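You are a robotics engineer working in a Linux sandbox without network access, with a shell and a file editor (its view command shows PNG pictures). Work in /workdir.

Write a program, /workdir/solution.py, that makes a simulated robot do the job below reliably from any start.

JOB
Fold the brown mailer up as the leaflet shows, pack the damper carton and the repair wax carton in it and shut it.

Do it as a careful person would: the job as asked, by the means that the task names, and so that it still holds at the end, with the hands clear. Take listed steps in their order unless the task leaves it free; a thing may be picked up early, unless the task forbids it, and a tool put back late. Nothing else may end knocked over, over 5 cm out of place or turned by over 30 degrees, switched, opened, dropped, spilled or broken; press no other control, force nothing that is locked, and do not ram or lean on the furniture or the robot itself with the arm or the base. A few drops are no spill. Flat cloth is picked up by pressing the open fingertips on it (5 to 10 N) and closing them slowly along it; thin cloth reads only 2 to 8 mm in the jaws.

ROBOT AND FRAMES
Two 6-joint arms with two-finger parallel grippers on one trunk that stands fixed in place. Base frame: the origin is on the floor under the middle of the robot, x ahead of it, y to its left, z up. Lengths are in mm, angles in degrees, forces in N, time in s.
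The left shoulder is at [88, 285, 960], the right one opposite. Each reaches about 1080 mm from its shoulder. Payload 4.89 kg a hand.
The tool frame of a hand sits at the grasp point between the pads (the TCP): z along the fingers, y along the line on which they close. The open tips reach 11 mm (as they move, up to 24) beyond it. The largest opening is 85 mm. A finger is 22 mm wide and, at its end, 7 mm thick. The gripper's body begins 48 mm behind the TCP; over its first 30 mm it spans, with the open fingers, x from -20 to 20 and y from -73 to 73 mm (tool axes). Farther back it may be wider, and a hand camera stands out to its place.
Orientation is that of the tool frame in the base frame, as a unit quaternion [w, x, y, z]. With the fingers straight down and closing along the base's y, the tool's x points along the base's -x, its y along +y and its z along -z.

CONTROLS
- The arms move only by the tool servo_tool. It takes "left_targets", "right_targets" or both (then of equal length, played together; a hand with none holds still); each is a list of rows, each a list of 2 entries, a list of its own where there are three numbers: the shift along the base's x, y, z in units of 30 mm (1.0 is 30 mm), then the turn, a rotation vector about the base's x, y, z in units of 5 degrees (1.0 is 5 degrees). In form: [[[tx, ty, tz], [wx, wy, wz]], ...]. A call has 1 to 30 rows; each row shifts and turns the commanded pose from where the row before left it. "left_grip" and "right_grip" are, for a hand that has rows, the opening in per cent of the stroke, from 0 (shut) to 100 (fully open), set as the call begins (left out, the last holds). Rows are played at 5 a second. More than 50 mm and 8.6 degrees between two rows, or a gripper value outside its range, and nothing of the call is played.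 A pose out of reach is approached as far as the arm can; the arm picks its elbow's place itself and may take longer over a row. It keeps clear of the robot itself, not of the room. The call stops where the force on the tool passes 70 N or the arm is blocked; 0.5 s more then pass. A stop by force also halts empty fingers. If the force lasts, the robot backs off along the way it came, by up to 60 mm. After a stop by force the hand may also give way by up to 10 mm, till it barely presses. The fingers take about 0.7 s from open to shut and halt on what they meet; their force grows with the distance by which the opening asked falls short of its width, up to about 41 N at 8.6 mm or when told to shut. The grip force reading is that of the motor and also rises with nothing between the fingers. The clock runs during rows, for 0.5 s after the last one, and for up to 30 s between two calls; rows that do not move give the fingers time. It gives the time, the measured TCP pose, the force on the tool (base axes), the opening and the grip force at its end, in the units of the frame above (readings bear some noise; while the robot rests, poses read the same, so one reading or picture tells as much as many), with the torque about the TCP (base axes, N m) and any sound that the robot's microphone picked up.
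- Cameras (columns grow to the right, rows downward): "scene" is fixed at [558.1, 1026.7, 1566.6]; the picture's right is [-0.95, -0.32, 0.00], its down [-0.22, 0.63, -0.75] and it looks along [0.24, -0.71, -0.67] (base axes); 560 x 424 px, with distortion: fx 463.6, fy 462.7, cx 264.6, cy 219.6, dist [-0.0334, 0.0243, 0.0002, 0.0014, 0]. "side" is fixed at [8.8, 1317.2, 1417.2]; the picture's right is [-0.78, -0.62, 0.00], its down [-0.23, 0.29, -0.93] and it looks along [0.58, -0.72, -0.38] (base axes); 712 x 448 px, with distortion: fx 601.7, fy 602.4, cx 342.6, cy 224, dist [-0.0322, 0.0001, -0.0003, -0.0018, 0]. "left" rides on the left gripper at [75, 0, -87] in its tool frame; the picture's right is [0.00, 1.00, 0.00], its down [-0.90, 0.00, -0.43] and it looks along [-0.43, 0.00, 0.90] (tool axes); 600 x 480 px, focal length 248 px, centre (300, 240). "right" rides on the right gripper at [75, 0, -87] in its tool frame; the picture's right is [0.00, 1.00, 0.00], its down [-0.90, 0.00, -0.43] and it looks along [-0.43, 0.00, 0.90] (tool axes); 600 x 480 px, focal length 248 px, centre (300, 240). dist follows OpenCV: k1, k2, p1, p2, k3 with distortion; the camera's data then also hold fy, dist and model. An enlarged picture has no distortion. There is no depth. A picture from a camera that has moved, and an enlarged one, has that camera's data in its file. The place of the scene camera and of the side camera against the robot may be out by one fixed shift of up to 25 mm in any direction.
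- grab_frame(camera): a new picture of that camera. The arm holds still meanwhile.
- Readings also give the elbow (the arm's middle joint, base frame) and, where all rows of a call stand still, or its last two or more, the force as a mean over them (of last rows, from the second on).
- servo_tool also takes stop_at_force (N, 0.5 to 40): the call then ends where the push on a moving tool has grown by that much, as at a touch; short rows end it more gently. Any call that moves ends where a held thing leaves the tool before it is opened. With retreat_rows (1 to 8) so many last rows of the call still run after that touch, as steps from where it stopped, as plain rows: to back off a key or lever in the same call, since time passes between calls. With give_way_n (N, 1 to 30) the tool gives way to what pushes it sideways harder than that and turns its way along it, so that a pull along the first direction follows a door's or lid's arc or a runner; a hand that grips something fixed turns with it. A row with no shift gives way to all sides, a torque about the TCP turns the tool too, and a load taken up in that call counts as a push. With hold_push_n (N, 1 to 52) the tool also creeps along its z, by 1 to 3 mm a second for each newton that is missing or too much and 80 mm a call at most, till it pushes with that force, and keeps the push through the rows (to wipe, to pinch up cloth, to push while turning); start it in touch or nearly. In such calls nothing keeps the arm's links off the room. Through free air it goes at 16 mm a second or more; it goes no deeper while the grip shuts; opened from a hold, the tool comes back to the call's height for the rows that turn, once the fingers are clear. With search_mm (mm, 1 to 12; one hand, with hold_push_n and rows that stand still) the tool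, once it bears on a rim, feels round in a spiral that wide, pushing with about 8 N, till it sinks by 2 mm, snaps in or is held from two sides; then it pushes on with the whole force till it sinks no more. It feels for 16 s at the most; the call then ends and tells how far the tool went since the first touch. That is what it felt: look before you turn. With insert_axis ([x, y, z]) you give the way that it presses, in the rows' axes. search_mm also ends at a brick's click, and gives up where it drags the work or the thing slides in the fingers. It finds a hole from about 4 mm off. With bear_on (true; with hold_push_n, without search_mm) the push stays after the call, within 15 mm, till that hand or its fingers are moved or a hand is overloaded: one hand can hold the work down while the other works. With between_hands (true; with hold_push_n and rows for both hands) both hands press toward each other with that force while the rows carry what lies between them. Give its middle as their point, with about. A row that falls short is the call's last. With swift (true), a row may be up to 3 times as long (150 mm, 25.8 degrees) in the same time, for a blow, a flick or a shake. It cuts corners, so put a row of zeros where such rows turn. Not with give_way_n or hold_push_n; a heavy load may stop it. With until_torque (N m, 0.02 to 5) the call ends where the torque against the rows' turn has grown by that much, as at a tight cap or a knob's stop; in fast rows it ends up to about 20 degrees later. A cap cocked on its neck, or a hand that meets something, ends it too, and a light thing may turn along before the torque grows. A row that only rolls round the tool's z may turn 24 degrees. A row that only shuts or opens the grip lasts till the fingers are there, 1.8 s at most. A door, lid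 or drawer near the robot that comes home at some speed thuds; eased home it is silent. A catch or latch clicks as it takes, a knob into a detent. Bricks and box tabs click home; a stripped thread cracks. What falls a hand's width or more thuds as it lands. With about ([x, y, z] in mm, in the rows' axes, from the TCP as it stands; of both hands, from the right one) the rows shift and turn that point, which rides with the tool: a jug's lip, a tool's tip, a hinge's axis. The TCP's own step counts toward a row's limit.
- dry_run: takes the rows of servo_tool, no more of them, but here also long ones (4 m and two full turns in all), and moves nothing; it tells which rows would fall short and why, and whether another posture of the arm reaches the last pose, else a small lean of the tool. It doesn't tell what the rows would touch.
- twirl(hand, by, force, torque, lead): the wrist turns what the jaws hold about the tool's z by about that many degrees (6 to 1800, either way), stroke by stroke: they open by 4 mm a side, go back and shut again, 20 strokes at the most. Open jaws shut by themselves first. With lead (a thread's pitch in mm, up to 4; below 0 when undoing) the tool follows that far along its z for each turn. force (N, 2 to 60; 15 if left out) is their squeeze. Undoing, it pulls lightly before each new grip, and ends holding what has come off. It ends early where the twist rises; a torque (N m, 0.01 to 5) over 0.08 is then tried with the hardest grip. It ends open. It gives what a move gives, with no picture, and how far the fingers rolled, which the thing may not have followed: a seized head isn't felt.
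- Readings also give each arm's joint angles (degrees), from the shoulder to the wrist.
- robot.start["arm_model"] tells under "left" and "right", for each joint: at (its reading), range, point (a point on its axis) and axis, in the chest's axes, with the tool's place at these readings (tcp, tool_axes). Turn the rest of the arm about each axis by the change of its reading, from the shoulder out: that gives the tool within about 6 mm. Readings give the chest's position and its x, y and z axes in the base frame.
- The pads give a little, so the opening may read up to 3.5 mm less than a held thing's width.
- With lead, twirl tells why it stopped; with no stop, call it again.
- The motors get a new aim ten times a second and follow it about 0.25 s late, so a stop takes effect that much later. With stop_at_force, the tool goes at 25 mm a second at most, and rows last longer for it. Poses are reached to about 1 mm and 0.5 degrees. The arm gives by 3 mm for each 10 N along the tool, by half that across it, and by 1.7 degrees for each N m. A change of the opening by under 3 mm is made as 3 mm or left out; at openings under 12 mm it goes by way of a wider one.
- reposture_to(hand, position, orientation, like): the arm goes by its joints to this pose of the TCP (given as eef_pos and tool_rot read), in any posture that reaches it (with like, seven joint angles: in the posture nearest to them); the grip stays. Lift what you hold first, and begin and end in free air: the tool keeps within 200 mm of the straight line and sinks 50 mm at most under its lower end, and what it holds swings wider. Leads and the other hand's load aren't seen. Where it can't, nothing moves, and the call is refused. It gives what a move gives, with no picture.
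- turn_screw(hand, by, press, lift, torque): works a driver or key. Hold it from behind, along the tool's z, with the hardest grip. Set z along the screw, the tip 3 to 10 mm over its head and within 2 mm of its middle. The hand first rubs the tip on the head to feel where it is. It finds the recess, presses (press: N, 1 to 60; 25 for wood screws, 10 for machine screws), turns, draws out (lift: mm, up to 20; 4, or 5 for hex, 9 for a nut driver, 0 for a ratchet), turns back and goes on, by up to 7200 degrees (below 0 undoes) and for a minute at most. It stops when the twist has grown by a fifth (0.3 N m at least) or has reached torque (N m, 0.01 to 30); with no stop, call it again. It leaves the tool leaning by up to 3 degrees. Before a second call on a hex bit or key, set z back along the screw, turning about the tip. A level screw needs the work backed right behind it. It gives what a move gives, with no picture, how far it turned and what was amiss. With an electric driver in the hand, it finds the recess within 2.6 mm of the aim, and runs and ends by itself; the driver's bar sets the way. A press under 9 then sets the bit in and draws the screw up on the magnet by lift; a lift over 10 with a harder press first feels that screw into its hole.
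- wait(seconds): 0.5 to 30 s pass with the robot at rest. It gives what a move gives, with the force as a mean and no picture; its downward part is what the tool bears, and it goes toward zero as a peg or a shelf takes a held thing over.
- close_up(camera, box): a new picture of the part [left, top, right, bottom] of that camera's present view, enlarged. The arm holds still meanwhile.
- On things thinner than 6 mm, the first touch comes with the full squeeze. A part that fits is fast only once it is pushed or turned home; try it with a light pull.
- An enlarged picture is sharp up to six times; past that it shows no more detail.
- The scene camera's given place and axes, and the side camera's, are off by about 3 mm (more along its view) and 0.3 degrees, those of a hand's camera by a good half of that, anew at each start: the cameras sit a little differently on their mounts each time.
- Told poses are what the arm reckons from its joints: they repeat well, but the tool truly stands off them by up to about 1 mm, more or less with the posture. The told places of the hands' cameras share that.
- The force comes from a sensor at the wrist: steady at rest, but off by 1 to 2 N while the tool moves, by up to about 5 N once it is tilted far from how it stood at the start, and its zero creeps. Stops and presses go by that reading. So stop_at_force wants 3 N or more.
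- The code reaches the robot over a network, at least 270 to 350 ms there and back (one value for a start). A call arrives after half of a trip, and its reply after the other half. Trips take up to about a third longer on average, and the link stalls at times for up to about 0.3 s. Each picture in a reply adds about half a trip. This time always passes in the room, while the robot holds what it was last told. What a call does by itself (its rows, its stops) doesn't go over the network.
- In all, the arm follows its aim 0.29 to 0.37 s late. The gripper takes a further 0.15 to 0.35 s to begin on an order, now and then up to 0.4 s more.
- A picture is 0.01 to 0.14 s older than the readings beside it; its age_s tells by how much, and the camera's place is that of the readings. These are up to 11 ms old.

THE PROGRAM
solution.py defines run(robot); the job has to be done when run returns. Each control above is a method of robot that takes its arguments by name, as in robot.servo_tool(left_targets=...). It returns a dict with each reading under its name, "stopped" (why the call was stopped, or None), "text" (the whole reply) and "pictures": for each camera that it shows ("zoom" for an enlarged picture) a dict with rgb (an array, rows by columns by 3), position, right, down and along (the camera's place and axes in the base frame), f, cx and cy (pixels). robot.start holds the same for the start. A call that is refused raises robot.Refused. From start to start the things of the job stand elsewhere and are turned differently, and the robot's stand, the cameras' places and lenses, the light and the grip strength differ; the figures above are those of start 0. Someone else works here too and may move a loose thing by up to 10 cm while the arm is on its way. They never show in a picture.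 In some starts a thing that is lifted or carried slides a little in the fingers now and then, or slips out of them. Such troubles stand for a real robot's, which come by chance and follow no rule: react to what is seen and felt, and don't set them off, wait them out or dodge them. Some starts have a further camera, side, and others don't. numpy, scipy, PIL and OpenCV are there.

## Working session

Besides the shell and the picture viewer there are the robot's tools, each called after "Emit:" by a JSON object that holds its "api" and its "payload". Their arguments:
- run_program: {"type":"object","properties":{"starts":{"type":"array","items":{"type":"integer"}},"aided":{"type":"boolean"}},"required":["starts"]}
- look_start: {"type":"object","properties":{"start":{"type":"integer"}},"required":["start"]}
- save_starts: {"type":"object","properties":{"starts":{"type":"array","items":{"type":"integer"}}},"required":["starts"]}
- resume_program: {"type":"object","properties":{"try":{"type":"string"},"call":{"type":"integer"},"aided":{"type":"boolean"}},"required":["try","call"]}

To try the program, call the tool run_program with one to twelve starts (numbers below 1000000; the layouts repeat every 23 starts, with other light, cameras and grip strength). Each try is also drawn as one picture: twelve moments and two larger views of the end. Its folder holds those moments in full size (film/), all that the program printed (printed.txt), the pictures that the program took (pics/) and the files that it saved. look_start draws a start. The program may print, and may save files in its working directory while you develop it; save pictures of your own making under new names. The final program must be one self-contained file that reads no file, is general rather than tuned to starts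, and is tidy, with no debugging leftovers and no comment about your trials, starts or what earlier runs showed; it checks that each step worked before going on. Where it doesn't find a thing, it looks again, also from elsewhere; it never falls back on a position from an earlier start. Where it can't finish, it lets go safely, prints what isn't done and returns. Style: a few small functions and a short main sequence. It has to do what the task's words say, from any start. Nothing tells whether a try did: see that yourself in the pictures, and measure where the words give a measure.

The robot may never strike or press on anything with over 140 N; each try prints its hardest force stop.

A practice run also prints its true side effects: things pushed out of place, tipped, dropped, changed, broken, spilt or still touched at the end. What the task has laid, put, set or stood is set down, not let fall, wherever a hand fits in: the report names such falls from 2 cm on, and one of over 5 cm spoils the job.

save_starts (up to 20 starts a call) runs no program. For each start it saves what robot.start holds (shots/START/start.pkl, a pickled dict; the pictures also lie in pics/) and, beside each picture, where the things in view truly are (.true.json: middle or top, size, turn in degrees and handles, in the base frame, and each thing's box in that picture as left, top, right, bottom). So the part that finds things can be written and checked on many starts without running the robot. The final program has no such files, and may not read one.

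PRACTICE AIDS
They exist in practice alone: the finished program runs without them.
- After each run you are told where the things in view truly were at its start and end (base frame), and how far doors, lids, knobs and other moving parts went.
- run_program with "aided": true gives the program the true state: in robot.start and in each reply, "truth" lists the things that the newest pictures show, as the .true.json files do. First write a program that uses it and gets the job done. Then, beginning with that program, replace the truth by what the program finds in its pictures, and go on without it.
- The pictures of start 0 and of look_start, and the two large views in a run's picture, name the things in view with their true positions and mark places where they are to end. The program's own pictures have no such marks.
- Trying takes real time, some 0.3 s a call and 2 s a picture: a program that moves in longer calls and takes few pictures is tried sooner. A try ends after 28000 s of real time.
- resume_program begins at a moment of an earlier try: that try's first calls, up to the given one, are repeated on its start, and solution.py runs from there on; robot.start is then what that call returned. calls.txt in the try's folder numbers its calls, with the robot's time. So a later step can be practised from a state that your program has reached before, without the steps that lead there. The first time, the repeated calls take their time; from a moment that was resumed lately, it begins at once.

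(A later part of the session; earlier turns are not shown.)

View /workdir/runs/060_start118/film.png

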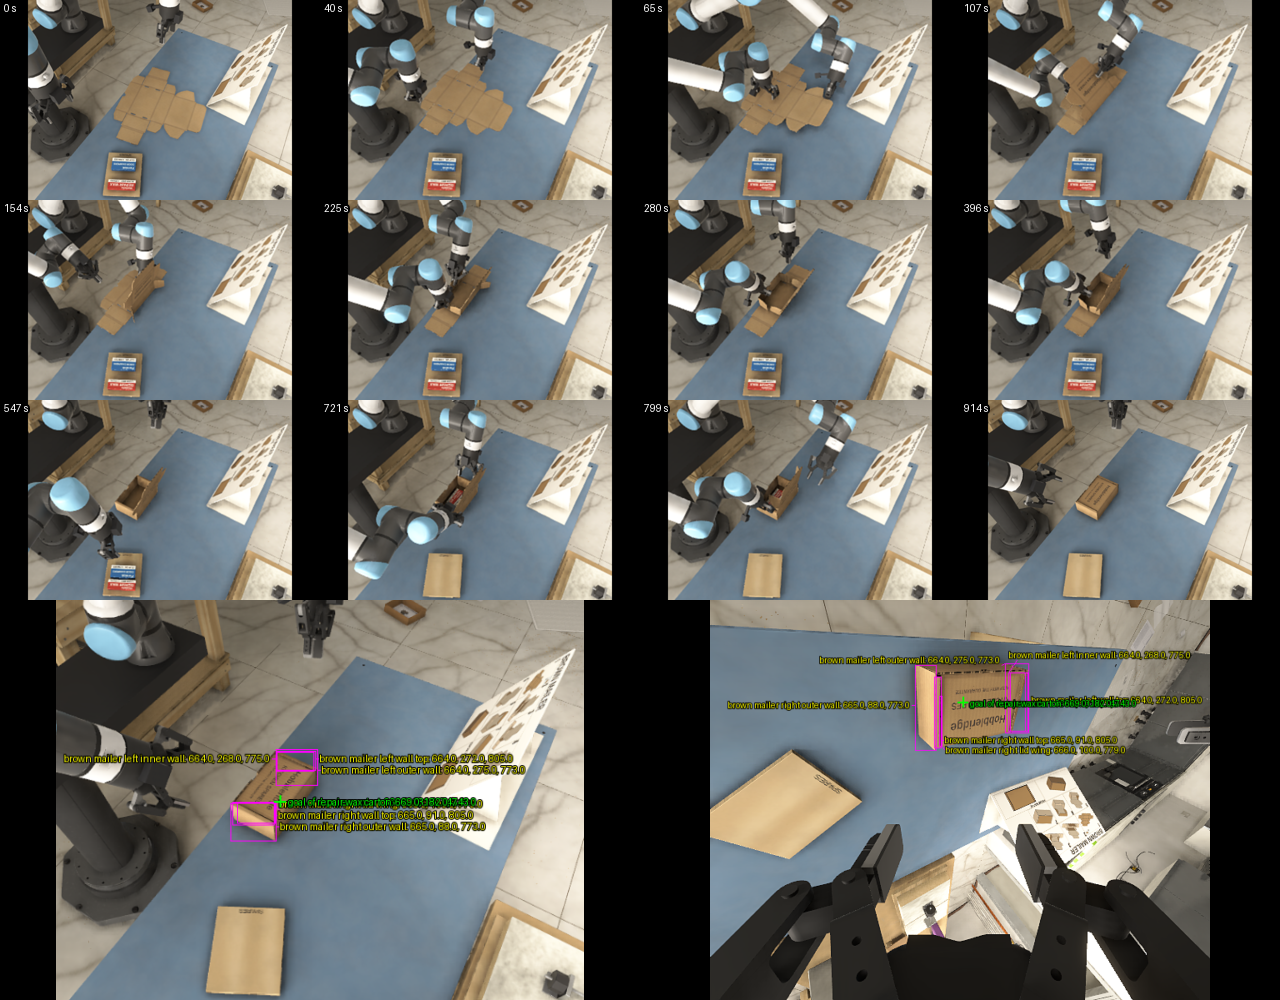

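```bash
cd /workdir && ls runs/060_start118 runs/060_start118/film && cat runs/060_start118/printed.txt && ls runs/060_start118/pics | tail -60 | head -60 && sed -n 200,300p runs/060_start118/calls.txt | cut -c1-220
```

```text
runs/060_start118:
calls.txt
film
film.png
pics
printed.txt
solution.py

runs/060_start118/film:
00_0s.png
01_40s.png
02_65s.png
03_107s.png
04_154s.png
05_225s.png
06_280s.png
07_396s.png
08_547s.png
09_721s.png
10_799s.png
11_914s.png
A snag, trying to pack the damper carton: the carton no longer lies where it did
314_zoom.json
314_zoom.png
315_zoom.json
315_zoom.png
317_zoom.json
317_zoom.png
318_zoom.json
318_zoom.png
330_zoom.json
330_zoom.png
331_zoom.json
331_zoom.png
333_zoom.json
333_zoom.png
334_zoom.json
334_zoom.png
336_zoom.json
336_zoom.png
338_zoom.json
338_zoom.png
340_zoom.json
340_zoom.png
347_zoom.json
347_zoom.png
353_zoom.json
353_zoom.png
354_zoom.json
354_zoom.png
356_zoom.json
356_zoom.png
357_zoom.json
357_zoom.png
376_zoom.json
376_zoom.png
377_zoom.json
377_zoom.png
379_zoom.json
379_zoom.png
380_zoom.json
380_zoom.png
398_zoom.json
398_zoom.png
399_zoom.json
399_zoom.png
401_zoom.json
401_zoom.png
402_zoom.json
402_zoom.png
416_zoom.json
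416_zoom.png
417_zoom.json
417_zoom.png
419_zoom.json
419_zoom.png
420_zoom.json
420_zoom.png
437_zoom.json
437_zoom.png
438_zoom.json
438_zoom.png
200 488.5 s servo_tool
201 490.0 s servo_tool
202 492.1 s servo_tool
203 494.5 s servo_tool
204 496.2 s servo_tool
205 498.4 s servo_tool
206 500.5 s servo_tool
207 504.0 s servo_tool
208 504.3 s close_up
209 505.0 s close_up
210 510.1 s servo_tool
211 513.3 s servo_tool
212 513.7 s close_up
213 514.3 s close_up
214 517.0 s servo_tool
215 519.0 s servo_tool
216 520.4 s servo_tool
217 522.5 s servo_tool
218 524.5 s servo_tool
219 528.0 s servo_tool
220 528.4 s close_up
221 529.0 s close_up
222 531.1 s servo_tool
223 531.5 s close_up
224 532.1 s close_up
225 535.9 s servo_tool
226 536.2 s close_up
227 539.5 s servo_tool
228 539.9 s close_up
229 547.0 s servo_tool
230 548.2 s servo_tool
231 550.5 s servo_tool
232 550.9 s close_up
233 551.5 s close_up
234 555.0 s servo_tool
235 555.3 s close_up
236 558.6 s servo_tool
237 559.0 s close_up
238 562.1 s servo_tool
239 564.3 s servo_tool
240 566.4 s servo_tool
241 566.7 s close_up
242 569.3 s servo_tool
243 572.4 s servo_tool
244 574.1 s servo_tool
245 581.1 s servo_tool
246 584.1 s servo_tool
247 586.4 s servo_tool
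248 589.0 s servo_tool
249 589.4 s close_up
250 590.0 s close_up
251 593.8 s servo_tool
252 594.2 s close_up
253 596.6 s servo_tool
254 597.0 s close_up
255 600.3 s servo_tool
256 600.7 s close_up
257 604.1 s servo_tool
258 606.7 s servo_tool
259 608.7 s servo_tool
260 611.4 s servo_tool
261 612.6 s servo_tool
262 613.0 s close_up
263 617.2 s servo_tool
264 619.5 s servo_tool
265 621.6 s servo_tool
266 623.9 s servo_tool
267 627.5 s servo_tool
268 628.0 s close_up
269 628.6 s close_up
270 634.0 s servo_tool
271 634.5 s close_up
272 635.1 s close_up
273 637.9 s servo_tool
274 640.2 s servo_tool
275 643.1 s servo_tool
276 646.5 s servo_tool
277 648.2 s servo_tool
278 651.9 s servo_tool
279 654.1 s servo_tool
280 655.7 s servo_tool
281 657.3 s servo_tool
282 661.0 s servo_tool
283 661.4 s close_up
284 662.0 s close_up
285 664.5 s servo_tool
286 664.9 s close_up
287 665.5 s close_up
288 669.1 s servo_tool
289 669.5 s close_up
290 672.6 s servo_tool
291 673.0 s close_up
292 676.3 s servo_tool
293 676.7 s close_up
294 679.8 s servo_tool
295 682.2 s servo_tool
296 684.1 s servo_tool
297 686.8 s servo_tool
298 688.0 s servo_tool
299 688.4 s close_up
300 692.9 s servo_tool
```

```bash
cd /workdir && cat mont.py; ls runs/060_start118/pics/*.png | wc -l; ls runs/060_start118/pics/*.png | sed 's/.*\///' | tr '\n' ' '
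```

```text
import sys
from PIL import Image
out=sys.argv[1]; nc=int(sys.argv[2]); w=int(sys.argv[3]); fs=sys.argv[4:]
ims=[Image.open(f).convert('RGB') for f in fs]
ims=[i.resize((w,int(i.height*w/i.width)),Image.LANCZOS) for i in ims]
h=max(i.height for i in ims)
W=Image.new('RGB',(w*nc,h*((len(ims)+nc-1)//nc)))
for k,i in enumerate(ims): W.paste(i,(w*(k%nc),h*(k//nc)))
W.save(out)
103
000_left.png 000_right.png 000_scene.png 000_side.png 002_zoom.png 003_zoom.png 006_zoom.png 007_zoom.png 009_zoom.png 010_zoom.png 013_zoom.png 014_zoom.png 017_zoom.png 018_zoom.png 020_zoom.png 022_zoom.png 030_zoom.png 031_zoom.png 034_zoom.png 035_zoom.png 054_zoom.png 055_zoom.png 058_zoom.png 059_zoom.png 080_zoom.png 081_zoom.png 085_zoom.png 086_zoom.png 101_zoom.png 102_zoom.png 106_zoom.png 107_zoom.png 125_zoom.png 127_zoom.png 130_zoom.png 131_zoom.png 149_zoom.png 150_zoom.png 154_zoom.png 155_zoom.png 174_zoom.png 175_zoom.png 179_zoom.png 180_zoom.png 202_zoom.png 203_zoom.png 206_zoom.png 207_zoom.png 223_zoom.png 224_zoom.png 227_zoom.png 228_zoom.png 250_zoom.png 251_zoom.png 254_zoom.png 255_zoom.png 263_zoom.png 264_zoom.png 266_zoom.png 267_zoom.png 269_zoom.png 271_zoom.png 276_zoom.png 277_zoom.png 279_zoom.png 281_zoom.png 285_zoom.png 294_zoom.png 295_zoom.png 297_zoom.png 299_zoom.png 301_zoom.png 308_zoom.png 314_zoom.png 315_zoom.png 317_zoom.png 318_zoom.png 330_zoom.png 331_zoom.png 333_zoom.png 334_zoom.png 336_zoom.png 338_zoom.png 340_zoom.png 347_zoom.png 353_zoom.png 354_zoom.png 356_zoom.png 357_zoom.png 376_zoom.png 377_zoom.png 379_zoom.png 380_zoom.png 398_zoom.png 399_zoom.png 401_zoom.png 402_zoom.png 416_zoom.png 417_zoom.png 419_zoom.png 420_zoom.png 437_zoom.png 438_zoom.png 
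```

```bash
cd /workdir && P=runs/060_start118/pics; python3 mont.py m.png 4 400 $P/269_zoom.png $P/271_zoom.png $P/279_zoom.png $P/281_zoom.png $P/285_zoom.png $P/294_zoom.png $P/295_zoom.png $P/297_zoom.png $P/299_zoom.png $P/301_zoom.png $P/308_zoom.png $P/314_zoom.png $P/315_zoom.png $P/317_zoom.png $P/318_zoom.png $P/331_zoom.png
```

```text
(no output)
```

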